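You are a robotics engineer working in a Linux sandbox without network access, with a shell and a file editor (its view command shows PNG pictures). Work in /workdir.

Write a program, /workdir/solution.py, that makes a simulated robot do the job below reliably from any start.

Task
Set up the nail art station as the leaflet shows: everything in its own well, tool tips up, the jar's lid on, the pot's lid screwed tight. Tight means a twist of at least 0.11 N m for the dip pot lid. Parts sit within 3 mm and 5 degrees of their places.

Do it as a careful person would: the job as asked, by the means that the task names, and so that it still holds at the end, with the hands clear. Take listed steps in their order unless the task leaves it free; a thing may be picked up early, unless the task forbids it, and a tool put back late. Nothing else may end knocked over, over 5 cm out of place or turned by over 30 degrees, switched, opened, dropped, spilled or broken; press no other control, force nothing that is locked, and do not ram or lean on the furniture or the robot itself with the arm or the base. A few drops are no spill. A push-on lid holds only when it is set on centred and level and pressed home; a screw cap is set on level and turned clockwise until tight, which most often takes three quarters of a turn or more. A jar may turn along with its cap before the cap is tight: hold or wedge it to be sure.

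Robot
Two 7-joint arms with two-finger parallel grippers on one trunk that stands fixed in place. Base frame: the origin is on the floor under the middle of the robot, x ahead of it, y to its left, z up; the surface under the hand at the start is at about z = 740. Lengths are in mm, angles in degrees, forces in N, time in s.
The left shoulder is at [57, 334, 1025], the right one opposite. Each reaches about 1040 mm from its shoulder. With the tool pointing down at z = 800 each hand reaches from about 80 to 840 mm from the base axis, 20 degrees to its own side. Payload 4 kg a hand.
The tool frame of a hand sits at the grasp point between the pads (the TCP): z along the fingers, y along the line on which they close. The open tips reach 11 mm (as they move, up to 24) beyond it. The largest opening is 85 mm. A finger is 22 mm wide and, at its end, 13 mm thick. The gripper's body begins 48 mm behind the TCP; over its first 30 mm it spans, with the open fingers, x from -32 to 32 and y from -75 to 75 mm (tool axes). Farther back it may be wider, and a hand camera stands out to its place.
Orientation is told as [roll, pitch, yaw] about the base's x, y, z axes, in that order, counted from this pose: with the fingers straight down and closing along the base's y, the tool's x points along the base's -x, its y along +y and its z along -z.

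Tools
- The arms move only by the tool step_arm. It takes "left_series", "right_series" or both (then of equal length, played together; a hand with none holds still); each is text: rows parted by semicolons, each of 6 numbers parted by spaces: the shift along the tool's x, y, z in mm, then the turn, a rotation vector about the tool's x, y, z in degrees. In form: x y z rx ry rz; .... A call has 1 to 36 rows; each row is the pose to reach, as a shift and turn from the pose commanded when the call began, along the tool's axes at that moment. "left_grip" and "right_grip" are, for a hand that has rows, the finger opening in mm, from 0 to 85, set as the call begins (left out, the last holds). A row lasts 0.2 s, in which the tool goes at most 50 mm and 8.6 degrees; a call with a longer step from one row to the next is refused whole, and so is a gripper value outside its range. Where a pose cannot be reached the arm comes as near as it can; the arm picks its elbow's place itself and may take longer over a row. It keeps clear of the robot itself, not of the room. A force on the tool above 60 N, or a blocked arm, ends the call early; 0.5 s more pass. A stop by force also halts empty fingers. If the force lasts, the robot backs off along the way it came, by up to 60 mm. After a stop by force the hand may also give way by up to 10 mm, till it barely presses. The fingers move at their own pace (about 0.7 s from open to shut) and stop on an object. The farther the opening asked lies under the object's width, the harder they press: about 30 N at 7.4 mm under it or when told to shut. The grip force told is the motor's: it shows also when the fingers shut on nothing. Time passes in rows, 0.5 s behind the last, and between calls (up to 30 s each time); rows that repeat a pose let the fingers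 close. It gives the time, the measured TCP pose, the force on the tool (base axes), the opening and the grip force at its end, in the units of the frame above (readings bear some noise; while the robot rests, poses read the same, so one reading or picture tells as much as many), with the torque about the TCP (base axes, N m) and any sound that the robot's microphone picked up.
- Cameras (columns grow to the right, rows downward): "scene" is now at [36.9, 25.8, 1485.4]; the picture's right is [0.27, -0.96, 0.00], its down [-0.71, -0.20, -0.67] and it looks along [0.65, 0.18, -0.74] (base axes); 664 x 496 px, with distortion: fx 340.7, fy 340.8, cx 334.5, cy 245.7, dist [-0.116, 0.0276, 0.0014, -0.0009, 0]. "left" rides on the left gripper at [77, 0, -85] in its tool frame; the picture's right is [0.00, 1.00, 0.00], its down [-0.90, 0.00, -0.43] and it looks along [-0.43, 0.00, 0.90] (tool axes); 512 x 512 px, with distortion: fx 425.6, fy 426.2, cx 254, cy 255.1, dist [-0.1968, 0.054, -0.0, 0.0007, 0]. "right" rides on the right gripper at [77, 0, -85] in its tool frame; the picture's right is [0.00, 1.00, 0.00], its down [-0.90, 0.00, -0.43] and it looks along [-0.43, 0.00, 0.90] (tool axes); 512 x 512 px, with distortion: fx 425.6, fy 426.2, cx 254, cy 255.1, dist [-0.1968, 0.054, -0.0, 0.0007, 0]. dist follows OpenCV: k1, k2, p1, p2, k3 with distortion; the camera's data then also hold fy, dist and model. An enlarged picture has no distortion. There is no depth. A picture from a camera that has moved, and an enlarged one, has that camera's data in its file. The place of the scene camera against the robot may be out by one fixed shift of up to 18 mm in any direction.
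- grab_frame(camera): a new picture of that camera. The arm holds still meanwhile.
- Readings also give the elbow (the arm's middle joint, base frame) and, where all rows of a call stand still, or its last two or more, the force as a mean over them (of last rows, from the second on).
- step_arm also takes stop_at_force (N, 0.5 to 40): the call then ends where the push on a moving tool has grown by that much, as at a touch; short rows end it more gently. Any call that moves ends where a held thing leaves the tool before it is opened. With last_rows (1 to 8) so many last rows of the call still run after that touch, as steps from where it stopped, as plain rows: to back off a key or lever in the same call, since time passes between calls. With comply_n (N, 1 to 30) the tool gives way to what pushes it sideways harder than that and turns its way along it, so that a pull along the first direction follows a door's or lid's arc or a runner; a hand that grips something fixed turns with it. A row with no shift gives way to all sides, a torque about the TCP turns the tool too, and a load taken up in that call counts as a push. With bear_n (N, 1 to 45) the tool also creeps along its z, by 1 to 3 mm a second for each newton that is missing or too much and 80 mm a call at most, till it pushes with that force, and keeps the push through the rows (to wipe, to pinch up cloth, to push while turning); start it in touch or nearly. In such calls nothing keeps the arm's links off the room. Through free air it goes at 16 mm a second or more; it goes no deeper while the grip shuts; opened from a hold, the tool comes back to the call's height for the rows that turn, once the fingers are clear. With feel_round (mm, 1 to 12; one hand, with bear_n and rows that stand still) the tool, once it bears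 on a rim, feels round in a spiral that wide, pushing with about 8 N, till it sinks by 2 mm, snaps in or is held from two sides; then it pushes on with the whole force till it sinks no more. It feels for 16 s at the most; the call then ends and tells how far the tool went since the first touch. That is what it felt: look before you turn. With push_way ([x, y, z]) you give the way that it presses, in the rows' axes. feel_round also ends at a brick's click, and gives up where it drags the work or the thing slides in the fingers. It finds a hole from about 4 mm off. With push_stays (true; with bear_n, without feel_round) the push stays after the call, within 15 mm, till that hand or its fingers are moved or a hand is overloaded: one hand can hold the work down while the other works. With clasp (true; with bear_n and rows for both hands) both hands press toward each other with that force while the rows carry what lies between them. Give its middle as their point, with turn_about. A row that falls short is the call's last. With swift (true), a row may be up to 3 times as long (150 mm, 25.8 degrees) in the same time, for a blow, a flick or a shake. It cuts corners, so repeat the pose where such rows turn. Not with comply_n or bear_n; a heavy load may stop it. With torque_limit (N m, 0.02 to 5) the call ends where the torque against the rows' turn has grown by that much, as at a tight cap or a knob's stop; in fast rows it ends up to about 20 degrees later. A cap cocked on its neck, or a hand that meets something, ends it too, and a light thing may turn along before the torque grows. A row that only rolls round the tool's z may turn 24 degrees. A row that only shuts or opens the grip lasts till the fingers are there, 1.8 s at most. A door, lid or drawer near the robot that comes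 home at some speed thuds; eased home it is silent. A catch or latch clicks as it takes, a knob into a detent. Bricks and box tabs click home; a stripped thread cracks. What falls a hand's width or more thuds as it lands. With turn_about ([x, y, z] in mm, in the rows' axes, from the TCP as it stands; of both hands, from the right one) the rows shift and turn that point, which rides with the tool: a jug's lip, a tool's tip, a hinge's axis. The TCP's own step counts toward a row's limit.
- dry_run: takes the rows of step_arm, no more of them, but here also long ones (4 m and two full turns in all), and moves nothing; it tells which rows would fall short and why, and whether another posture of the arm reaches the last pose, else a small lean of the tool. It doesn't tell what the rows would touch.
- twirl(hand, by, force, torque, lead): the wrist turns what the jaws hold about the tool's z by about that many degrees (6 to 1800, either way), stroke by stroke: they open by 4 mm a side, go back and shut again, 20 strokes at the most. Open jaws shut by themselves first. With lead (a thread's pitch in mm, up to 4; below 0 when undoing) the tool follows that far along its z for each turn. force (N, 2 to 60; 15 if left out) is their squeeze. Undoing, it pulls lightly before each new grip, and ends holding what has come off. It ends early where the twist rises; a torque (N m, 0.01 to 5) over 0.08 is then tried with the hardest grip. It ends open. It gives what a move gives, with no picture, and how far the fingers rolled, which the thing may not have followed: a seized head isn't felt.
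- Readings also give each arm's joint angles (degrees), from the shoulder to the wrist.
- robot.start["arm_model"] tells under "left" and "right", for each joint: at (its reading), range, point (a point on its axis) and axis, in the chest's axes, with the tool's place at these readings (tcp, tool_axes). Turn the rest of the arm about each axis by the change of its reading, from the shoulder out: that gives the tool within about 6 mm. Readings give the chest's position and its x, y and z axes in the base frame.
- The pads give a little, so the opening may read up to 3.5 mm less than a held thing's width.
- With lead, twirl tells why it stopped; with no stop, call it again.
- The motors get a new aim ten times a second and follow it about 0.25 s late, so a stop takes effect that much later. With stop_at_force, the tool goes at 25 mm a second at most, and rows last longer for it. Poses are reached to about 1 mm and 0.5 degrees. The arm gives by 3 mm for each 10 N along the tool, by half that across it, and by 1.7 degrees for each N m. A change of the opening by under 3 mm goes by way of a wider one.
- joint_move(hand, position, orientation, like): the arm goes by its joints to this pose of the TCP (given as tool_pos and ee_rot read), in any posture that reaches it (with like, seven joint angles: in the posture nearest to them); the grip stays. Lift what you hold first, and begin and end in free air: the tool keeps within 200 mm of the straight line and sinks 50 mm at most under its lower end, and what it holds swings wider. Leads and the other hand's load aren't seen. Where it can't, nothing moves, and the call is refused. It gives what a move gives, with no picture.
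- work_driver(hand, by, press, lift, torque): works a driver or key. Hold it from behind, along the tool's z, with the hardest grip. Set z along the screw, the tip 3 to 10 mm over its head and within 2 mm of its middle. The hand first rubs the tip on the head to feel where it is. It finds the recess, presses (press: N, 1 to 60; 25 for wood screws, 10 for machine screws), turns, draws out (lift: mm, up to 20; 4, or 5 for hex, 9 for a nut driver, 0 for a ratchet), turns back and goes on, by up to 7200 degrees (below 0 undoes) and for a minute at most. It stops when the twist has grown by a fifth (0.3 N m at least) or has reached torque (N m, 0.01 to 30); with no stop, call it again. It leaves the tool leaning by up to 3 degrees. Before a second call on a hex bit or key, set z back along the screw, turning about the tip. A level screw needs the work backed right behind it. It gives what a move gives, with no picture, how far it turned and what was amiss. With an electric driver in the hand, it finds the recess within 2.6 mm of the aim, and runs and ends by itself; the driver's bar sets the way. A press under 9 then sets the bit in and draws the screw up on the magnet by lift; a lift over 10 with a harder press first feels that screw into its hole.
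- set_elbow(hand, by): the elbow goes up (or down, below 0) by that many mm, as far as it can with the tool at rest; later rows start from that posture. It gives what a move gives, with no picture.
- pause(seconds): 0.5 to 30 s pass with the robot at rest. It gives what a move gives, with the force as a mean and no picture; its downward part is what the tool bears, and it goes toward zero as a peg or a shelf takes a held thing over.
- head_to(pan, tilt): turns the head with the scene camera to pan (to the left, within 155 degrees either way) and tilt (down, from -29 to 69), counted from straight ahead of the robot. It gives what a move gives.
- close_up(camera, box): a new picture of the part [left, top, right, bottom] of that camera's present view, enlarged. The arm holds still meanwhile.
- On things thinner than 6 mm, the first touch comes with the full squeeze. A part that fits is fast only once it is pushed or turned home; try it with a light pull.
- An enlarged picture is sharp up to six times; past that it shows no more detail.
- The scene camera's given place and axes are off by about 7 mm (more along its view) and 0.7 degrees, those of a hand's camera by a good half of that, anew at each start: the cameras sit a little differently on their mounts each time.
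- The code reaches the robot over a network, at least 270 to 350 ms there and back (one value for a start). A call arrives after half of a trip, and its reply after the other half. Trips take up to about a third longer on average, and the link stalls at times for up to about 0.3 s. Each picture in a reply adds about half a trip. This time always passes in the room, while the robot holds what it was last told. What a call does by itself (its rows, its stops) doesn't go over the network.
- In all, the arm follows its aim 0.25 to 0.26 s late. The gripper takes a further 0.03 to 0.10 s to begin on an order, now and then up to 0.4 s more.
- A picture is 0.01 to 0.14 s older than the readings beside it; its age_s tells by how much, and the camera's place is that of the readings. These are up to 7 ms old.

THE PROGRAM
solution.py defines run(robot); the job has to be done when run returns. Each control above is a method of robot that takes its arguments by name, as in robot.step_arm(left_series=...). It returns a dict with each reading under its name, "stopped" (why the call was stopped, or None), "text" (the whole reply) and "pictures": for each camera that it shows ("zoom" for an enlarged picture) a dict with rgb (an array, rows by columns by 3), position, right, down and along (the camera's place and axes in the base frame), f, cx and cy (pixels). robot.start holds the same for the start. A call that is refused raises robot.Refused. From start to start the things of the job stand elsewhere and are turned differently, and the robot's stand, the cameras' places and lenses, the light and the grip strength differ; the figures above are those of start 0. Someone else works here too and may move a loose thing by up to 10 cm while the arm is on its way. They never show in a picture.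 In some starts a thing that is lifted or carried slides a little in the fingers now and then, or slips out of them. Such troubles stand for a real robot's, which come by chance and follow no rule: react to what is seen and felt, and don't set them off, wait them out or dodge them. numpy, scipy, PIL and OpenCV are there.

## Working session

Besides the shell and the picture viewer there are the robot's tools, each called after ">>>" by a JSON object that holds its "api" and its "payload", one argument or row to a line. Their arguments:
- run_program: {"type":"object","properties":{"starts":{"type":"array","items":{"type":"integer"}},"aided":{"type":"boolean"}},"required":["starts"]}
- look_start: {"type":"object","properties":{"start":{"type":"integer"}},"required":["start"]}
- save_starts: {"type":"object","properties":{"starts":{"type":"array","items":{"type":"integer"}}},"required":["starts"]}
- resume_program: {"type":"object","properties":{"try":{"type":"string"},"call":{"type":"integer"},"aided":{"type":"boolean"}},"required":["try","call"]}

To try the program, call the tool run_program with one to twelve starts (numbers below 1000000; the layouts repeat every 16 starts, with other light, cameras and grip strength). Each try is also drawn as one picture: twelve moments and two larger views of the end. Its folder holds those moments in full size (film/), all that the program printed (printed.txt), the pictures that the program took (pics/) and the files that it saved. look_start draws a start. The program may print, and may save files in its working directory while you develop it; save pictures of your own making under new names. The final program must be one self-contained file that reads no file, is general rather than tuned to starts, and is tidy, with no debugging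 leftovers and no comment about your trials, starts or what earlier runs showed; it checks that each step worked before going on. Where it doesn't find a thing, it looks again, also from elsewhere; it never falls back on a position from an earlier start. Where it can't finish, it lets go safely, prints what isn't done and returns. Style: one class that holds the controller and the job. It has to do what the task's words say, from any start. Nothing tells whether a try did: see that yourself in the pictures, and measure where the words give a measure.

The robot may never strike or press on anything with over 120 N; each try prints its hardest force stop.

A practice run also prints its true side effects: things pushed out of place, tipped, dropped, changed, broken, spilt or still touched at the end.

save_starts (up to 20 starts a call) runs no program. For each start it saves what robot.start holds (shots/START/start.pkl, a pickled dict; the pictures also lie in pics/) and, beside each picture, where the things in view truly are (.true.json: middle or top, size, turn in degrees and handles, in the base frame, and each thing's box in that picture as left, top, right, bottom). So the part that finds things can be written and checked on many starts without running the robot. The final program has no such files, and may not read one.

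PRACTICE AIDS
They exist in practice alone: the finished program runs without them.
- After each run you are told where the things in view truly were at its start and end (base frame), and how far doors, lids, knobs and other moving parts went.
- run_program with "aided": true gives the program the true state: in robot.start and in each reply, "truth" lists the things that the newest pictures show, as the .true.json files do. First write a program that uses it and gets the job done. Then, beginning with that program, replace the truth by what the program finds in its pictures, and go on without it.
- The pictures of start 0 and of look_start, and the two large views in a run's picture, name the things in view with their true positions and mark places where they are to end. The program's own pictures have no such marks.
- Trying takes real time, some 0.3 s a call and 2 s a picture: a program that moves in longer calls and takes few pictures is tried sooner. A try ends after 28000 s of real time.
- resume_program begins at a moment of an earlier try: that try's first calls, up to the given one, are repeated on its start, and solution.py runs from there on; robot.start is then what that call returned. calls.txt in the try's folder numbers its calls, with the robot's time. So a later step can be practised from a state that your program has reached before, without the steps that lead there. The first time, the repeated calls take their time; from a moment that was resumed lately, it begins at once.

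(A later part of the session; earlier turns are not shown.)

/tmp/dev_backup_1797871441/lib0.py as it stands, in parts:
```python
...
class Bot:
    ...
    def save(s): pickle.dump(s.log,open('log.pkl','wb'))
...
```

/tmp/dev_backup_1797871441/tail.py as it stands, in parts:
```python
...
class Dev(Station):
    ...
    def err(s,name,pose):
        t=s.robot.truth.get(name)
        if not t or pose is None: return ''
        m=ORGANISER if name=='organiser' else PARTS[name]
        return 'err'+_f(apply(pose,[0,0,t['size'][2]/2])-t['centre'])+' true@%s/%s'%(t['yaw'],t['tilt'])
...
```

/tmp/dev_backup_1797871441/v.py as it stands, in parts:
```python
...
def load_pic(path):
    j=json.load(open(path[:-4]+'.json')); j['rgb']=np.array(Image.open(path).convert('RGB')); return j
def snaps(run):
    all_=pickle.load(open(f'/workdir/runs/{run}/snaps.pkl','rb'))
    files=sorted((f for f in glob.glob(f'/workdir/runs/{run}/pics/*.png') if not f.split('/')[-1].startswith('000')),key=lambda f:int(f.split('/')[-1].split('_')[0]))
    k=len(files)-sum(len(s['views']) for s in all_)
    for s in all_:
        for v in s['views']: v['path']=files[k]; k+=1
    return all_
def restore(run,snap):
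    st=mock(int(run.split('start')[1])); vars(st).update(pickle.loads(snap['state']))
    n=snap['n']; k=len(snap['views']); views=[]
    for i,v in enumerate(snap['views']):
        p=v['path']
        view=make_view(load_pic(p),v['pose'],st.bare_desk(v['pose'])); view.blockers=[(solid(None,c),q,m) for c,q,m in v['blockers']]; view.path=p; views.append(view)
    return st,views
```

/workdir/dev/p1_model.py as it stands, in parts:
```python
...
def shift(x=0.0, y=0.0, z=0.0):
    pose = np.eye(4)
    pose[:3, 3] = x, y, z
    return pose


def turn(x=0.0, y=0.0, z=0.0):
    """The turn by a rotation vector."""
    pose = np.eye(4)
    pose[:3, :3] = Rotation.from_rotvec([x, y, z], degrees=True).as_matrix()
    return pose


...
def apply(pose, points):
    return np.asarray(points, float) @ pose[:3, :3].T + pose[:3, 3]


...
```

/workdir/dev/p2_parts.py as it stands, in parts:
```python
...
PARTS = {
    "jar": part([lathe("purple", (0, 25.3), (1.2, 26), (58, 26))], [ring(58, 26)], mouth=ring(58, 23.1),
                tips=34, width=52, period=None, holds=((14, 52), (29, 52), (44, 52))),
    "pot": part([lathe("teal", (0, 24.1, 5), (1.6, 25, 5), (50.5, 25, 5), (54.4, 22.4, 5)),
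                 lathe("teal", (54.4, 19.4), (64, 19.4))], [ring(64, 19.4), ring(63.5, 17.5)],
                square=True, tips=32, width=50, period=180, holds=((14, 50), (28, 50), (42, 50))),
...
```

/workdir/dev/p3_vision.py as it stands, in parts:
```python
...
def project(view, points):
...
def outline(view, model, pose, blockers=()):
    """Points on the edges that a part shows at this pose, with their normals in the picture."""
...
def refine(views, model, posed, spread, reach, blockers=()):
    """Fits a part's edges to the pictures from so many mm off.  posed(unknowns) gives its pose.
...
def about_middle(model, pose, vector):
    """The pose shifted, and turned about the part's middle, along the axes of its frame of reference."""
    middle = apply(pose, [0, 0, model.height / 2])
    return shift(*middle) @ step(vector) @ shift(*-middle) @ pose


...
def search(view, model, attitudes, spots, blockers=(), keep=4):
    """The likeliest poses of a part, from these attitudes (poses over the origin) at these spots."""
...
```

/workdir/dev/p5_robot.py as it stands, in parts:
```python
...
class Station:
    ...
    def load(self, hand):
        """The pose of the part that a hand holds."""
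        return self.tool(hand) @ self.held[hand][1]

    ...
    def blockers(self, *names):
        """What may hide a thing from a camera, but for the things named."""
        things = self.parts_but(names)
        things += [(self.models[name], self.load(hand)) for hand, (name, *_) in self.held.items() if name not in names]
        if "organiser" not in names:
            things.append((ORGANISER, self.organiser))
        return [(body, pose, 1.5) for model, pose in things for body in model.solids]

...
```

```bash
cd /workdir/dev; cat -n p5_robot.py | sed -n 781,1003p; cat tail.py
```

```text
   781	    def line_up(self, hand, rim):
   782	        """Holds a part over its place and looks at both; gives the part's pose in that place."""
   783	        name = self.held[hand][0]
   784	        for _ in range(3):
   785	            cost, by = self.settings(hand, name, inv(self.held[hand][1]), self.target(name), self.obstacles())
   786	            if cost == np.inf:
   787	                raise Setback("it cannot be set in its place as it is held")
   788	            over = shift(z=rim + (65 if name in LIDS else 45)) @ self.target(name) @ turn(z=by)
   789	            self.reach_out(hand, over @ inv(self.held[hand][1]))
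   790	            view = self.look(hand)
   791	            if self.sight_load(hand, view) > 5:
   792	                raise Setback("it has swung in the fingers")
   793	            try:
   794	                self.follow(self.sight_organiser(view))
   795	            except Setback:
   796	                self.resurvey()
   797	                continue
   798	            if norm((self.target(name) - self.load(hand))[:2, 3]) < 12:
   799	                if name in LIDS:
   800	                    self.sight_vessel(view, LIDS[name][0])
   801	                return self.target(name) @ turn(z=by)
   802	        raise Setback("it could not be lined up with its place")
   803	
   804	    def sight_vessel(self, view, name):
   805	        fit = polish([view], self.models[name], self.places[name], self.blockers(name), 2.5, rise=0.5)
   806	        if fit.support < 0.4:
   807	            self.lose(name, self.places[name])
   808	            raise Setback(f"the {name} was not seen")
   809	        self.places[name] = fit.pose
   810	
   811	    def lower(self, hand, place, rim, seat):
   812	        """Lowers a held part gently until it touches; tells how far over its place it is then."""
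   813	        goal = place @ inv(self.held[hand][1])
   814	        if self.load(hand)[2, 3] - place[2, 3] > rim + 12:
   815	            self.settle(hand, shift(z=rim + 30) @ goal, within=4.0)
   816	            if self.feel(hand, shift(z=rim + 3) @ goal, force=4, pace=5):
   817	                return self.load(hand)[2, 3] - place[2, 3]
   818	        self.settle(hand, shift(z=rim + 3) @ goal, within=0.7)
   819	        heights = [rim + 2]
   820	        while heights[-1] > seat - 4:
   821	            heights.append(heights[-1] - (3.5 if seat + 5 < heights[-1] < rim - 3 else 0.8))
   822	        start = shift(z=goal[2, 3] - self.tool(hand)[2, 3]) @ self.tool(hand)
   823	        self.play(hand, [shift(z=height) @ start for height in heights], stop_at_force=2.5)
   824	        return self.load(hand)[2, 3] - place[2, 3]
   825	
   826	    def insert(self, hand, rim, seat=0.0):
   827	        """Finds a held part's way in: over its place, it rests at seat when it is in, and at rim if not."""
   828	        for reach, count in ((0, 2), (1.2, 4), (2.2, 7), (1.2, 4)):
   829	            place = self.line_up(hand, rim)
   830	            for index in range(count + 1):
   831	                nudge = apply(turn(z=360 * index / count), [reach * (index > 0), 0, 0])
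   832	                height = self.lower(hand, shift(*nudge) @ place, rim, seat)
   833	                if height < (rim + seat) / 2:
   834	                    return height
   835	                if height > rim + 2:
   836	                    name, inside, width = self.held[hand]
   837	                    slid = inv(self.tool(hand)) @ shift(z=rim - height) @ self.load(hand)
   838	                    self.held[hand] = name, slid, width
   839	        raise Setback("it did not go in")
   840	
   841	    def press(self, hand, force):
   842	        """Pushes a held part down until it bears with this force."""
   843	        self.feel(hand, shift(z=-20) @ self.tool(hand), force=force, pace=1.2)
   844	
   845	    def screw(self, hand):
   846	        """Sets the pot's lid on its thread and turns it until the twist is well over what counts as tight."""
   847	        self.insert(hand, rim=8.4, seat=4.6)
   848	        self.play(hand, [self.tool(hand)] * 5, bear_n=6)
   849	        self.places["pot lid"] = self.load(hand)
   850	        del self.held[hand]
   851	        stopped = self.call("twirl", hand=hand, by=1000, force=30, torque=TIGHT, lead=PITCH)
   852	        rolled = self.readings["fingers rolled"]
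   853	        tight = "torque asked for" in (stopped or "") and rolled > 250
   854	        if tight:
   855	            self.models["pot"] = CLOSED_POT
   856	            self.seated.add("pot lid")
   857	            del self.places["pot lid"]
   858	        else:
   859	            self.call("twirl", hand=hand, by=-min(rolled + 90, 720), force=40, lead=-PITCH)
   860	        self.grip(hand, self.models["pot lid"].width + 22)
   861	        self.withdraw(hand)
   862	        if not tight:
   863	            raise Setback("it did not screw down tight")
   864	
   865	    # ------------------------------------------------------------------------------- the job
   866	
   867	    def in_place(self, views, name):
   868	        """Whether the pictures show a part in its place, however it is turned."""
   869	        model, target = self.models[name], self.target(name)
   870	        yaw, blockers = bearing((inv(target) @ self.places[name])[:, 0]), self.blockers(name)
   871	        fits = [refine_level(views, model, target @ turn(z=yaw + by), blockers, reach=3, rise=0.5)
   872	                for by in ((0, -6, 6) if model.square else (0,))]
   873	        if name in TOOLS and fits[0].support < 0.6:
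   874	            fits.append(refine_leaning(views, model, target @ turn(z=yaw), blockers))
   875	        fit = max(fits, key=lambda fit: fit.support)
   876	        if fit.support > 0.4 and norm(apply(inv(target) @ fit.pose, [0, 0, 25])[:2]) < 3:
   877	            self.places[name] = fit.pose
   878	            return True
   879	        return False
   880	
   881	    def askew(self, name, pose):
   882	        """By how much a part at this pose is turned from how the leaflet shows it."""
   883	        period = self.models[name].period
   884	        return wrap(bearing((inv(self.target(name)) @ pose)[:, 0]), period) if period else 0.0
   885	
   886	    def check(self, hand, name):
   887	        """Looks whether a part sits in its place."""
   888	        view = self.look(hand)
   889	        self.follow(self.sight_organiser(view))
   890	        if not self.in_place([view], name):
   891	            self.seated.discard(name)
   892	            raise Setback(f"the {name} does not sit in its place")
   893	        self.seated.add(name)
   894	        self.read_turn(view, name)
   895	
   896	    def inspect(self):
   897	        """Looks the whole station over from several sides, and takes note of what does not sit in its place."""
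   898	        middle = apply(self.organiser, [0, 0, TOP])
   899	        hand, views = "left" if middle[1] > 0 else "right", []
   900	        for view in self.views_round(hand, middle, ((-100, 310, 130), (0, 320, 110), (100, 310, 130), (180, 330, 60))):
   901	            try:
   902	                view.pose = self.organiser @ inv(self.sight_organiser(view)) @ view.pose
   903	            except Setback:
   904	                self.resurvey()
   905	                raise
   906	            views.append(view)
   907	        if not views:
   908	            raise Setback("the station cannot be looked over")
   909	        for name in PARTS:
   910	            shown = name in self.seated and name in self.places and not (name == "jar" and "jar lid" in self.seated)
   911	            if shown and not self.in_place(views, name) and not any(self.in_place([view], name) for view in views):
   912	                self.lose(name, self.places[name])
   913	
   914	    def true_up(self, name):
   915	        """Turns a part in its well so that it faces as in the leaflet."""
   916	        hand = self.pick(name).hand
   917	        turned = self.load(hand) @ turn(z=-self.askew(name, self.load(hand)))
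   918	        self.move(hand, turned @ inv(self.held[hand][1]))
   919	        self.release(hand)
   920	        self.check(hand, name)
   921	
   922	    def put_away(self, name):
   923	        """Takes a part from where it is to its place."""
   924	        way = self.pick(name)
   925	        hand = way.hand
   926	        if way.passed and (way.direct or name not in TOOLS):
   927	            hand = self.hand_over(hand)
   928	        if not way.direct:
   929	            self.put_aside(hand)
   930	            return
   931	        if name == "pot lid":
   932	            self.screw(hand)
   933	            self.check(hand, "pot")
   934	            return
   935	        height = self.insert(hand, 7 if name in LIDS else WELLS[name][3])
   936	        if name == "jar lid" or height > 2:
   937	            self.press(hand, 20 if name == "jar lid" else 9)
   938	        self.release(hand)
   939	        self.check(hand, name)
   940	
   941	    def recover(self):
   942	        """Frees the hands after a setback: what they hold is set down, and they go up."""
   943	        for hand in list(self.held):
   944	            if self.slipped(hand):
   945	                self.lose(self.held[hand][0], self.load(hand))
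   946	                del self.held[hand]
   947	        together = norm((self.tool("left") - self.tool("right"))[:3, 3]) < 150
   948	        for hand in SIDES:
   949	            if hand not in self.held and (together or self.tool(hand)[2, 3] < self.desk + 120):
   950	                self.grip(hand, self.width(hand) + 12)
   951	                self.withdraw(hand)
   952	        for hand in list(self.held):
   953	            with suppress(Setback):
   954	                self.put_aside(hand)
   955	            if hand in self.held:
   956	                self.let_go(hand)
   957	        for hand in filter(self.twisted, SIDES):
   958	            self.park(hand)
   959	
   960	    def attempt(self, action, *arguments):
   961	        """Tries a step once, with free hands; tells whether it worked."""
   962	        try:
   963	            self.recover()
   964	            action(*arguments)
   965	            return True
   966	        except Setback as setback:
   967	            self.report(arguments, setback)
   968	            return False
   969	
   970	    def report(self, arguments, setback):
   971	        print(*arguments, setback)
   972	
   973	    def undone(self):
   974	        """The parts that are not yet as the leaflet shows them, in its order."""
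   975	        return [name for name in PARTS
   976	                if name not in self.seated or name in self.places and abs(self.askew(name, self.places[name])) > 2.5]
   977	
   978	    def work(self):
   979	        """Puts the parts away in the leaflet's order, until a last look finds nothing that can be bettered."""
   980	        tries, inspected = dict.fromkeys([*PARTS, "inspection"], 0), False
   981	        while True:
   982	            ready = [name for name in self.undone()
   983	                     if tries[name] < TRIES and (name not in LIDS or LIDS[name][0] in self.seated)]
   984	            if ready:
   985	                tries[ready[0]] += 1
   986	                self.attempt(self.true_up if ready[0] in self.seated else self.put_away, ready[0])
   987	                inspected = False
   988	            elif inspected or tries["inspection"] == TRIES:
   989	                return
   990	            else:
   991	                tries["inspection"] += 1
   992	                inspected = self.attempt(self.inspect)
   993	
   994	    def run(self):
   995	        if any(self.attempt(self.get_ready) for _ in range(3)):
   996	            self.work()
   997	        for hand in SIDES:
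   998	            any(self.attempt(self.park, hand) for _ in range(3))
   999	        print("not done:", self.undone())
  1000	
  1001	
  1002	def run(robot):
  1003	    Station(robot).run()


# ---- development only
import time, pickle, traceback, os
NAMES={'wipes jar':'jar','dip pot':'pot','wipes jar lid':'jar lid','dip pot lid':'pot lid','mixing saucer':'saucer','cocoa polish bottle':'cocoa','jade polish bottle':'jade','ivory polish bottle':'ivory','amber polish bottle':'amber','flat brush':'flat brush','striping brush':'striping brush','marbling tool':'marbling tool','desk organiser':'organiser'}
def _f(v):
    if isinstance(v,np.ndarray) and v.shape==(4,4): return str(np.round(v[:3,3],1).tolist())+'@%.1f'%bearing(v[:,0] if v[2,2]>.7 else v[:,2])+('' if v[2,2]>.9999 else '/%.1f'%np.degrees(np.arccos(np.clip(v[2,2],-1,1))))
    if isinstance(v,np.ndarray): return str(np.round(v,1).tolist())
    if isinstance(v,(float,np.floating)): return '%.2f'%v
    return str(v)
class Spy:
    def __init__(s,robot): s._r=robot; s.start=robot.start; s.Refused=robot.Refused; s.n=0; s.truth={}; s.on=None
    def __getattr__(s,k):
        f=getattr(s._r,k)
        def g(**a):
            s.n+=1; r=f(**a)
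            for t in r.get('truth') or []:
                if t['name'] in NAMES: s.truth[NAMES[t['name']]]=t
            if s.on: s.on(k,a,r)
            return r
        return g
class Dev(Station):
    limit=8
    def __init__(s,robot):
        s.out=open('trace.txt','w'); s.t0=time.time(); s.snaps=[]
        super().__init__(Spy(robot)); s.robot.on=s.on; s.moves=[]
    def on(s,k,a,r):
        if k in('grab_frame','close_up'): return
        h=a.get('hand') or ('left' if 'left_series' in a else 'right')
        o={x:y for x,y in a.items() if 'series' not in x}
        n=len(a.get(h+'_series','').split(';'))
        s.moves.append((s.robot.n,k,h,a,{x:y for x,y in r.items() if x not in('truth','pictures')}))
        s.out.write('   . %d t%.0f %s %s n%d %s -> %s %s w%.1f F%s M%s j%s %s\n'%(s.robot.n,r.get('t',0),k[:4],h[0],n,o or '',r[h+'_tool_pos'],r[h+'_ee_rot'],r[h+'_width'],r[h+'_contact_force'],r[h+'_moment'],np.round(r[h+'_joint angles']).astype(int).tolist(),(r.get('stopped') or '')[:110]))
        if k=='twirl': s.note('twirl',r.get('fingers rolled'),r['stopped'])
        for x in r:
            if 'sound' in x or 'heard' in x: s.note('SOUND',x,r[x])
    def note(s,*w,**k):
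        s.out.write('%d t%.0f r%.0f '%(s.robot.n,s.readings.get('t',0),time.time()-s.t0)+' '.join([_f(x) for x in w]+['%s=%s'%(a,_f(b)) for a,b in k.items()])+'\n'); s.out.flush()
        if w and w[0]=='SETBACK':
            s.sb=getattr(s,'sb',0)+1
            if s.sb<5 and 'dropped' not in w: print(s.robot.n,*[x[:70] for x in w[1:-1]])
            if s.sb>s.limit: raise RuntimeError('too many')
    def err(s,name,pose):
        t=s.robot.truth.get(name)
        if not t or pose is None: return ''
        m=ORGANISER if name=='organiser' else PARTS[name]
        return 'err'+_f(apply(pose,[0,0,t['size'][2]/2])-t['centre'])+' true@%s/%s'%(t['yaw'],t['tilt'])
    def snap(s,views):
        s.snaps.append(dict(n=s.robot.n,views=[dict(pose=v.pose,blockers=[(b.corners,p,m) for b,p,m in v.blockers]) for v in views],state=pickle.dumps({k:v for k,v in vars(s).items() if k in('readings','mounts','scene_error','desk','organiser','leaflets','rest','ground','places','held','models','seated','mirages','last_seen')}),truth=dict(s.robot.truth)))
    def look(s,hand):
        v=super().look(hand); s.snap([v]); return v
    def survey(s):
        v=super().survey(); s.snap(v); return v
    def calibrate(s,hand):
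        super().calibrate(hand); s.note('mount',hand,vector_of(inv(MOUNT)@s.mounts[hand]),s.organiser,s.err('organiser',s.organiser))
    def find_leaflets(s,v):
        super().find_leaflets(v); s.note('leaflets',*s.leaflets)
    def find(s,views,name,*a,**k):
        f=super().find(views,name,*a,**k); s.note('find',name,f.score,f.support,f.pose,s.err(name,f.pose)); return f
    def search_round(s,name,spot):
        r=super().search_round(name,spot); p=s.places.get(name); s.note('round',name,spot,r,p,s.err(name,p) or [s.robot.truth.get(name,{}).get(k) for k in('centre','tilt')]); return r
    def report(s,a,e): s.note('SETBACK',*a,str(e),'@'+'<'.join(f.name for f in traceback.extract_tb(e.__traceback__)[:0:-1]))
    def lower(s,hand,*a):
        h=super().lower(hand,*a); s.note('lower',s.held[hand][0],h,(s.load(hand)-a[0])[:2,3]); return h
    def in_place(s,views,name):
        r=super().in_place(views,name); p=s.places[name]; s.note('in place',name,r,refine_level(views,s.models[name],p,s.blockers(name),reach=2).support,(p-s.target(name))[:2,3],s.askew(name,p),s.err(name,p)); return r
    def close(s,hand,name,*a):
        super().close(hand,name,*a); s.note('closed',name,s.width(hand),s.err(name,s.load(hand)))
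    def sight(s,views,name):
        d=super().sight(views,name); s.note('sight',name,d,s.places[name],s.err(name,s.places[name])); return d
    def sight_load(s,hand,view):
        a=s.held[hand][1]; r=super().sight_load(hand,view); n=s.held[hand][0]
        s.note('load',n,vector_of(s.held[hand][1])[:3]-a[:3,3],vector_of(s.held[hand][1]@inv(a))[3:],s.err(n,s.load(hand))); return r
    def choose(s,name):
        w=super().choose(name); s.note('choose',name,w.hand,attitude_of(s.places[name]@w.grasp),cost=w.cost,lean=w.lean,back=w.back,more=w.opening-w.width,direct=w.direct); return w
    def follow(s,o):
        s.note('organiser',vector_of(inv(s.organiser)@o)); super().follow(o)
def run(robot):
    d=Dev(robot)
    try: d.run()
    except Exception: print(traceback.format_exc()[-300:] if 'too many' not in traceback.format_exc() else 'too many')
    d.out.close(); pickle.dump(d.snaps,open('snaps.pkl','wb')); pickle.dump(d.moves,open('moves.pkl','wb'))
```

```bash
cd /workdir/dev; cat v.py; cat show.py; grep -h "mount" ../runs/018_start79/trace.txt; grep -h -E "in place (ivory|jade)" ../runs/018_start74/trace.txt ../runs/018_start72/trace.txt; grep -h -E "sight (ivory|jade)" ../runs/018_start74/trace.txt ../runs/018_start72/trace.txt
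```

```text
import pickle,time,json,sys
for f in ('p1_model','p2_parts','p3_vision','p4_hand','p5_robot'):
    exec(compile(open('/workdir/dev/%s.py'%f).read(),'/workdir/dev/%s.py'%f,'exec'))
NAMES={'wipes jar':'jar','dip pot':'pot','wipes jar lid':'jar lid','dip pot lid':'pot lid','mixing saucer':'saucer','cocoa polish bottle':'cocoa','jade polish bottle':'jade','ivory polish bottle':'ivory','amber polish bottle':'amber','flat brush':'flat brush','striping brush':'striping brush','marbling tool':'marbling tool','desk organiser':'organiser'}
def true_poses(truth):
    out={}
    for t in truth:
        n=NAMES.get(t['name'])
        if n is None: continue
        h=t['size'][2]
        if t['tilt']>80 and n in PARTS and n in TOOLS:
            out[n]=shift(*t['centre'])@turn(z=t['yaw']+90)@turn(y=90)@shift(z=-h/2)
        else: out[n]=shift(*t['centre'])@turn(z=t['yaw'])@shift(z=-h/2)
    return out
def draw(img,view,model,pose,col=(0,255,0),blockers=()):
    e=outline(view,model,pose,blockers)
    for p in project(view,apply(pose,e.points)):
        if 0<=p[0]<img.shape[1] and 0<=p[1]<img.shape[0]: img[int(round(min(p[1],img.shape[0]-1))),int(round(min(p[0],img.shape[1]-1)))]=col
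def model_of(n): return ORGANISER if n=='organiser' else PARTS[n]
def mock(s):
    return Station(SimpleNamespace(Refused=KeyError,start=pickle.load(open(f'/workdir/shots/{s%16}/start.pkl','rb'))))
def f_(v):
    return str(np.round(v[:3,3],1).tolist())+'@%.1f'%bearing(v[:,0] if v[2,2]>.7 else v[:,2])

from PIL import Image
import glob
def load_pic(path):
    j=json.load(open(path[:-4]+'.json')); j['rgb']=np.array(Image.open(path).convert('RGB')); return j
def snaps(run):
    all_=pickle.load(open(f'/workdir/runs/{run}/snaps.pkl','rb'))
    files=sorted((f for f in glob.glob(f'/workdir/runs/{run}/pics/*.png') if not f.split('/')[-1].startswith('000')),key=lambda f:int(f.split('/')[-1].split('_')[0]))
    k=len(files)-sum(len(s['views']) for s in all_)
    for s in all_:
        for v in s['views']: v['path']=files[k]; k+=1
    return all_
def restore(run,snap):
    st=mock(int(run.split('start')[1])); vars(st).update(pickle.loads(snap['state']))
    n=snap['n']; k=len(snap['views']); views=[]
    for i,v in enumerate(snap['views']):
        p=v['path']
        view=make_view(load_pic(p),v['pose'],st.bare_desk(v['pose'])); view.blockers=[(solid(None,c),q,m) for c,q,m in v['blockers']]; view.path=p; views.append(view)
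    return st,views
# show.py run n,n,... [name ...]: pictures with model outlines
exec(open('/workdir/dev/v.py').read())
ims=[]
for arg in sys.argv[1:]:
    run,ns=arg.split(':'); ns=[int(n) for n in ns.split(',')]
    for s in snaps(run):
        if s['n'] in ns:
            st,vs=restore(run,s)
            for v in vs:
                im=load_pic(v.path)['rgb'].copy()
                if st.organiser is not None:
                    draw(im,v,ORGANISER,st.organiser,(0,255,255),st.blockers('organiser'))
                    for n,p in st.places.items(): draw(im,v,PARTS[n],p,(0,255,0),st.blockers(n))
                    for h,(n,*_) in st.held.items(): draw(im,v,PARTS[n],st.load(h),(255,255,0),st.blockers(n))
                cv2.putText(im,'%s:%d'%(run,s['n']),(3,14),0,0.5,(255,255,0),1); c=np.zeros((512,max(512,im.shape[1]),3),np.uint8); c[:im.shape[0],:im.shape[1]]=im[:512]; ims.append(c)
W=max(i.shape[1] for i in ims); ims=[np.pad(i,((0,0),(0,W-i.shape[1]),(0,0))) for i in ims]
k=3 if len(ims)!=4 else 2
while len(ims)%k and len(ims)>k: ims.append(0*ims[0])
Image.fromarray(np.vstack([np.hstack(ims[i:i+k]) for i in range(0,len(ims),k)])).save('/tmp/a.png')
16 t45 r97 mount left [3.8, -1.3, 1.4, 0.4, 0.3, 0.1] [508.1, -0.6, 740.0]@-93.7 err[0.1, 0.4, -0.0] true@-94.0/0
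27 t73 r137 mount right [0.5, 0.2, 5.0, -0.0, 0.0, 0.2] [508.2, -0.7, 740.0]@-94.0 err[0.2, 0.3, -0.0] true@-94.0/0
213 t585 r1192 in place jade True 0.82 [-1.3, -1.0] -2.83 err[0.0, -0.8, -0.3] true@-91.0/0
226 t604 r1221 in place jade True 0.82 [-1.5, -1.1] -0.94 err[-0.2, -0.7, -0.1] true@-89.0/0
247 t646 r1273 in place ivory True 0.92 [-1.0, -0.7] 0.35 err[0.0, -0.7, -0.9] true@-175.0/0
380 t929 r1618 in place jade True 0.81 [-1.5, -0.2] -1.73 err[-0.7, 0.6, 0.3] true@-89.0/0
380 t929 r1619 in place ivory True 0.90 [-1.0, 0.2] 1.84 err[-0.4, 1.1, 0.3] true@-175.0/0
188 t493 r1004 in place jade True 0.75 [-0.6, 0.4] -0.80 err[-0.4, -0.0, 0.1] true@-177.0/0
207 t529 r1052 in place ivory True 0.90 [-0.2, -0.2] 5.42 err[-0.6, 0.8, 0.5] true@6.0/0
220 t548 r1076 in place ivory True 0.91 [-0.5, -1.1] 0.50 err[-1.4, 0.8, -0.0] true@0.0/0
373 t887 r1508 in place jade True 0.87 [0.8, 0.4] 2.43 err[-0.1, -0.4, 1.2] true@-177.0/0
373 t887 r1509 in place ivory True 0.91 [0.7, -0.9] 0.90 err[-0.2, 0.2, 1.3] true@0.0/0
195 t553 r1149 sight jade 1.84 [362.6, 56.0, 740.0]@59.4 err[-0.4, -1.0, -0.0] true@-122.0/0
198 t558 r1155 sight jade 0.12 [362.6, 55.9, 740.0]@58.0 err[-0.4, -1.1, -0.0] true@-122.0/0
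215 t588 r1197 sight jade 0.22 [458.2, 75.1, 755.7]@87.9 err[0.2, -0.9, -0.3] true@-91.0/0
218 t593 r1205 sight jade 1.10 [457.7, 76.1, 755.7]@89.7 err[-0.3, 0.1, -0.3] true@-91.0/0
228 t610 r1227 sight ivory 0.24 [413.0, -288.4, 740.0]@72.0 err[-0.0, 0.6, -0.0] true@72.0/0
231 t614 r1232 sight ivory 0.27 [413.1, -288.7, 740.0]@71.4 err[0.1, 0.3, -0.0] true@72.0/0
171 t461 r961 sight jade 1.70 [650.9, -161.1, 739.9]@56.0 err[-1.1, -0.1, -0.1] true@-123.0/0
174 t465 r967 sight jade 0.26 [650.8, -161.4, 739.9]@56.5 err[-1.2, -0.4, -0.1] true@-123.0/0
190 t497 r1009 sight ivory 1.20 [566.8, -57.9, 739.9]@35.6 err[-0.2, 0.1, -0.1] true@36.0/0
193 t502 r1014 sight ivory 0.68 [566.1, -57.8, 739.9]@35.4 err[-0.9, 0.2, -0.1] true@36.0/0
209 t532 r1056 sight ivory 0.46 [452.3, 58.4, 756.5]@6.3 err[-0.7, 0.4, 0.5] true@6.0/0
212 t537 r1062 sight ivory 0.23 [452.3, 58.6, 756.5]@6.3 err[-0.7, 0.6, 0.5] true@6.0/0
```

```bash
cd /workdir/dev; cat > t26.py <<'EOF'
import re,glob,numpy as np,collections
S=collections.defaultdict(list)
for d in sorted(glob.glob('/workdir/runs/01[68]_*')):
    L=[l for l in open(d+'/trace.txt') if not l.startswith('   .')]
    oy=[(float(re.search(r'@(-?[\d.]+) err',l).group(1)),float(re.search(r'true@(-?[\d.]+)',l).group(1))) for l in L if ' mount right' in l][-1]
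    o=oy[0]
    last={}
    ns=collections.Counter(l.split()[0] for l in L if ' in place ' in l)
    for l in L:
        m=re.search(r'^(\d+) .* in place (.*) True ([\d.]+) \[.*?\] (-?[\d.]+) err.*true@(-?[\d.]+)',l)
        if m and m.group(2) in('jade','ivory','pot','saucer'):
            n=m.group(2); per=90 if n!='saucer' else 360
            t=(float(m.group(5))-o+per/2)%per-per/2
            S[n,ns[m.group(1)]>3].append((float(m.group(4))-t,d[-7:],m.group(1)))
            last[n]=round(t,1)
        m=re.search(r'^(\d+) .* sight (jade|ivory|pot) .*\]@(-?[\d.]+) err.*true@(-?[\d.]+)',l)
        if m: S[m.group(2),'sight'].append(((float(m.group(3))-float(m.group(4))+45)%90-45,d[-7:],m.group(1)))
    print(d[-11:],oy,last)
for k,v in sorted(S.items(),key=str):
    e=np.array([x[0] for x in v]); print(k,len(e),'mean %.2f sd %.2f'%(e.mean(),e.std()),[(round(a,1),b,c) for a,b,c in sorted(v,key=lambda x:-abs(x[0]))[:4]])
EOF
python t26.py
```

```text
016_start37 (-82.1, -82.0) {'pot': 0.1, 'saucer': 0.1, 'jade': -0.9, 'ivory': 0.1}
016_start39 (-92.4, -92.0) {'pot': 0.4, 'saucer': 0.4, 'jade': 1.4, 'ivory': 0.4}
016_start44 (-84.1, -84.0) {'pot': 1.1, 'saucer': 0.1, 'jade': 0.1, 'ivory': 0.1}
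016_start45 (-91.9, -92.0) {'pot': -0.1, 'saucer': -0.1, 'jade': -1.1, 'ivory': -0.1}
016_start48 (-100.5, -100.0) {'pot': 0.5, 'saucer': -0.5, 'jade': -0.5, 'ivory': 1.5}
016_start56 (0.5, 0.0) {'pot': 0.5, 'saucer': -0.5, 'jade': 0.5, 'ivory': -0.5}
016_start62 (-89.9, -90.0) {'pot': -0.1, 'saucer': -0.1, 'jade': -0.1, 'ivory': 0.9}
/016_start9 (-97.4, -98.0) {'pot': -0.6, 'saucer': 0.4, 'jade': -1.6, 'ivory': -0.6}
018_start64 (-100.5, -100.0) {'pot': 0.5, 'saucer': 0.5, 'jade': -0.5, 'ivory': 0.5}
018_start65 (-85.1, -85.0) {'pot': 0.1, 'saucer': -0.9, 'jade': 0.1, 'ivory': 0.1}
018_start66 (-90.8, -91.0) {'pot': -1.2, 'saucer': 0.8, 'jade': 0.8, 'ivory': -0.2}
018_start67 (-94.9, -95.0) {'pot': -0.1, 'saucer': -0.1, 'jade': -1.1, 'ivory': 0.9}
018_start68 (-91.8, -91.0) {'pot': 0.8, 'saucer': -0.2, 'jade': 1.8, 'ivory': -0.2}
018_start70 (-89.8, -90.0) {'pot': -0.2, 'saucer': -0.2, 'jade': -0.2, 'ivory': 0.8}
018_start72 (0.4, 0.0) {'pot': 0.6, 'saucer': -0.4, 'jade': 2.6, 'ivory': -0.4}
018_start74 (-88.8, -89.0) {'pot': 0.8, 'saucer': 0.8, 'jade': -0.2, 'ivory': 3.8}
018_start75 (-91.1, -91.0) {'pot': -0.9, 'saucer': 0.1, 'jade': -1.9, 'ivory': 0.1}
018_start77 (-92.3, -92.0) {'pot': -0.7, 'saucer': 0.3, 'jade': -1.7, 'ivory': 1.3}
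018_start78 (-90.5, -90.0) {'pot': 1.5, 'saucer': 0.5, 'jade': 0.5, 'ivory': -1.5}
018_start79 (-94.0, -94.0) {'pot': 0.0, 'saucer': 0.0, 'jade': 1.0, 'ivory': 2.0}
('ivory', 'sight') 66 mean -0.47 sd 1.29 [(-3.8, 'start48', '289'), (-2.8, 'start77', '209'), (-2.7, 'start62', '206'), (-2.7, 'start79', '349')]
('ivory', False) 33 mean -1.09 sd 1.30 [(-3.4, 'start74', '247'), (-2.9, 'start79', '436'), (-2.9, 'start79', '203'), (-2.9, 'start79', '336')]
('ivory', True) 27 mean 0.84 sd 1.29 [(3.8, 'start78', '406'), (2.8, 'start79', '344'), (2.7, 'start79', '444'), (2.3, 'start79', '364')]
('jade', 'sight') 50 mean 0.10 sd 0.66 [(1.6, '_start9', '152'), (1.4, 'start74', '195'), (1.3, '_start9', '155'), (1.1, 'start45', '198')]
('jade', False) 25 mean -0.06 sd 0.86 [(-3.4, 'start72', '188'), (1.4, 'start67', '233'), (-1.0, 'start48', '264'), (0.7, 'start75', '215')]
('jade', True) 27 mean 0.02 sd 1.05 [(-2.3, 'start78', '406'), (-1.5, 'start74', '380'), (1.4, 'start79', '384'), (-1.4, 'start68', '372')]
('pot', 'sight') 136 mean -3.07 sd 14.03 [(-44.0, 'start79', '96'), (-44.0, 'start79', '99'), (43.0, '_start9', '82'), (43.0, '_start9', '85')]
('pot', False) 60 mean -0.42 sd 0.68 [(-2.7, 'start78', '151'), (-1.6, 'start68', '130'), (-1.5, 'start68', '70'), (-1.4, 'start74', '157')]
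('pot', True) 27 mean -0.54 sd 0.52 [(-1.6, 'start78', '406'), (-1.4, 'start65', '365'), (-1.2, 'start64', '430'), (-1.2, 'start68', '372')]
('saucer', False) 21 mean -3.80 sd 16.88 [(-79.3, 'start48', '178'), (-0.9, 'start74', '175'), (-0.6, 'start66', '142'), (0.5, 'start72', '147')]
('saucer', True) 27 mean 0.03 sd 0.29 [(0.6, 'start65', '365'), (-0.5, 'start78', '406'), (0.5, 'start72', '373'), (0.4, 'start48', '423')]
```

```bash
cd /workdir/dev; cat > t27.py <<'EOF'
exec(open('/workdir/dev/v.py').read())
ims=[]
name=sys.argv[1]
for arg in sys.argv[2:]:
    run,ns=arg.split(':'); ns=[int(n) for n in ns.split(',')]
    for s in snaps(run):
        if s['n'] in ns:
            st,vs=restore(run,s); v=vs[0]
            t=s['truth'][name]; pose=shift(*t['centre'])@turn(z=t['yaw'])@shift(z=-38)
            m=PARTS[name]
            fit=refine([v],m,lambda u: about_middle(m,pose,[*u[:2],0,0,0,0]),[5,5],3,st.blockers(name))
            c=project(v,apply(fit.pose,[0,0,35])).round().astype(int); R=55; K=4
            rgb=np.pad(load_pic(v.path)['rgb'],((R,R),(R,R),(0,0)))[c[1]:c[1]+2*R,c[0]:c[0]+2*R]
            im=cv2.resize(rgb,None,fx=K,fy=K,interpolation=cv2.INTER_CUBIC)
            im0=im.copy()
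            e=outline(v,m,fit.pose,st.blockers(name))
            for p in project(v,apply(fit.pose,e.points)):
                q=((p-c+R+0.5)*K-0.5).round().astype(int); cv2.circle(im,tuple(q.tolist()),1,(255,0,255),-1)
            cv2.putText(im,'%s:%d'%(run,s['n']),(3,14),0,0.5,(255,255,0),1)
            ims.append(im)
k=4
while len(ims)%k: ims.append(0*ims[0])
Image.fromarray(np.vstack([np.hstack(ims[i:i+k]) for i in range(0,len(ims),k)])).save('/tmp/a.png')
EOF
python - <<'EOF'
import pickle
for r in ('018_start79','018_start74'):
    print([s['n'] for s in pickle.load(open(f'/workdir/runs/{r}/snaps.pkl','rb'))][-75:])
EOF
```

```text
[217, 220, 223, 226, 234, 237, 240, 242, 245, 255, 261, 264, 267, 269, 272, 282, 288, 291, 294, 296, 299, 309, 316, 318, 320, 322, 324, 326, 329, 331, 336, 338, 340, 342, 344, 346, 349, 351, 356, 358, 360, 362, 364, 366, 369, 371, 376, 378, 380, 382, 384, 386, 389, 391, 396, 398, 400, 402, 404, 406, 409, 411, 416, 418, 420, 422, 424, 426, 429, 431, 436, 438, 440, 442, 444]
[64, 67, 70, 72, 75, 83, 85, 88, 91, 94, 102, 104, 107, 110, 114, 122, 126, 129, 132, 144, 146, 150, 152, 157, 160, 163, 165, 168, 175, 178, 182, 184, 187, 193, 195, 198, 201, 204, 213, 215, 218, 221, 226, 228, 231, 233, 237, 247, 250, 253, 255, 259, 267, 270, 273, 276, 279, 293, 303, 306, 310, 312, 315, 329, 339, 342, 345, 349, 352, 364, 371, 374, 376, 378, 380]
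```

```bash
cd /workdir/dev; python t27.py ivory 018_start79:336,338,340,342,344,349 018_start74:247,374
```

```text
(no output)
```

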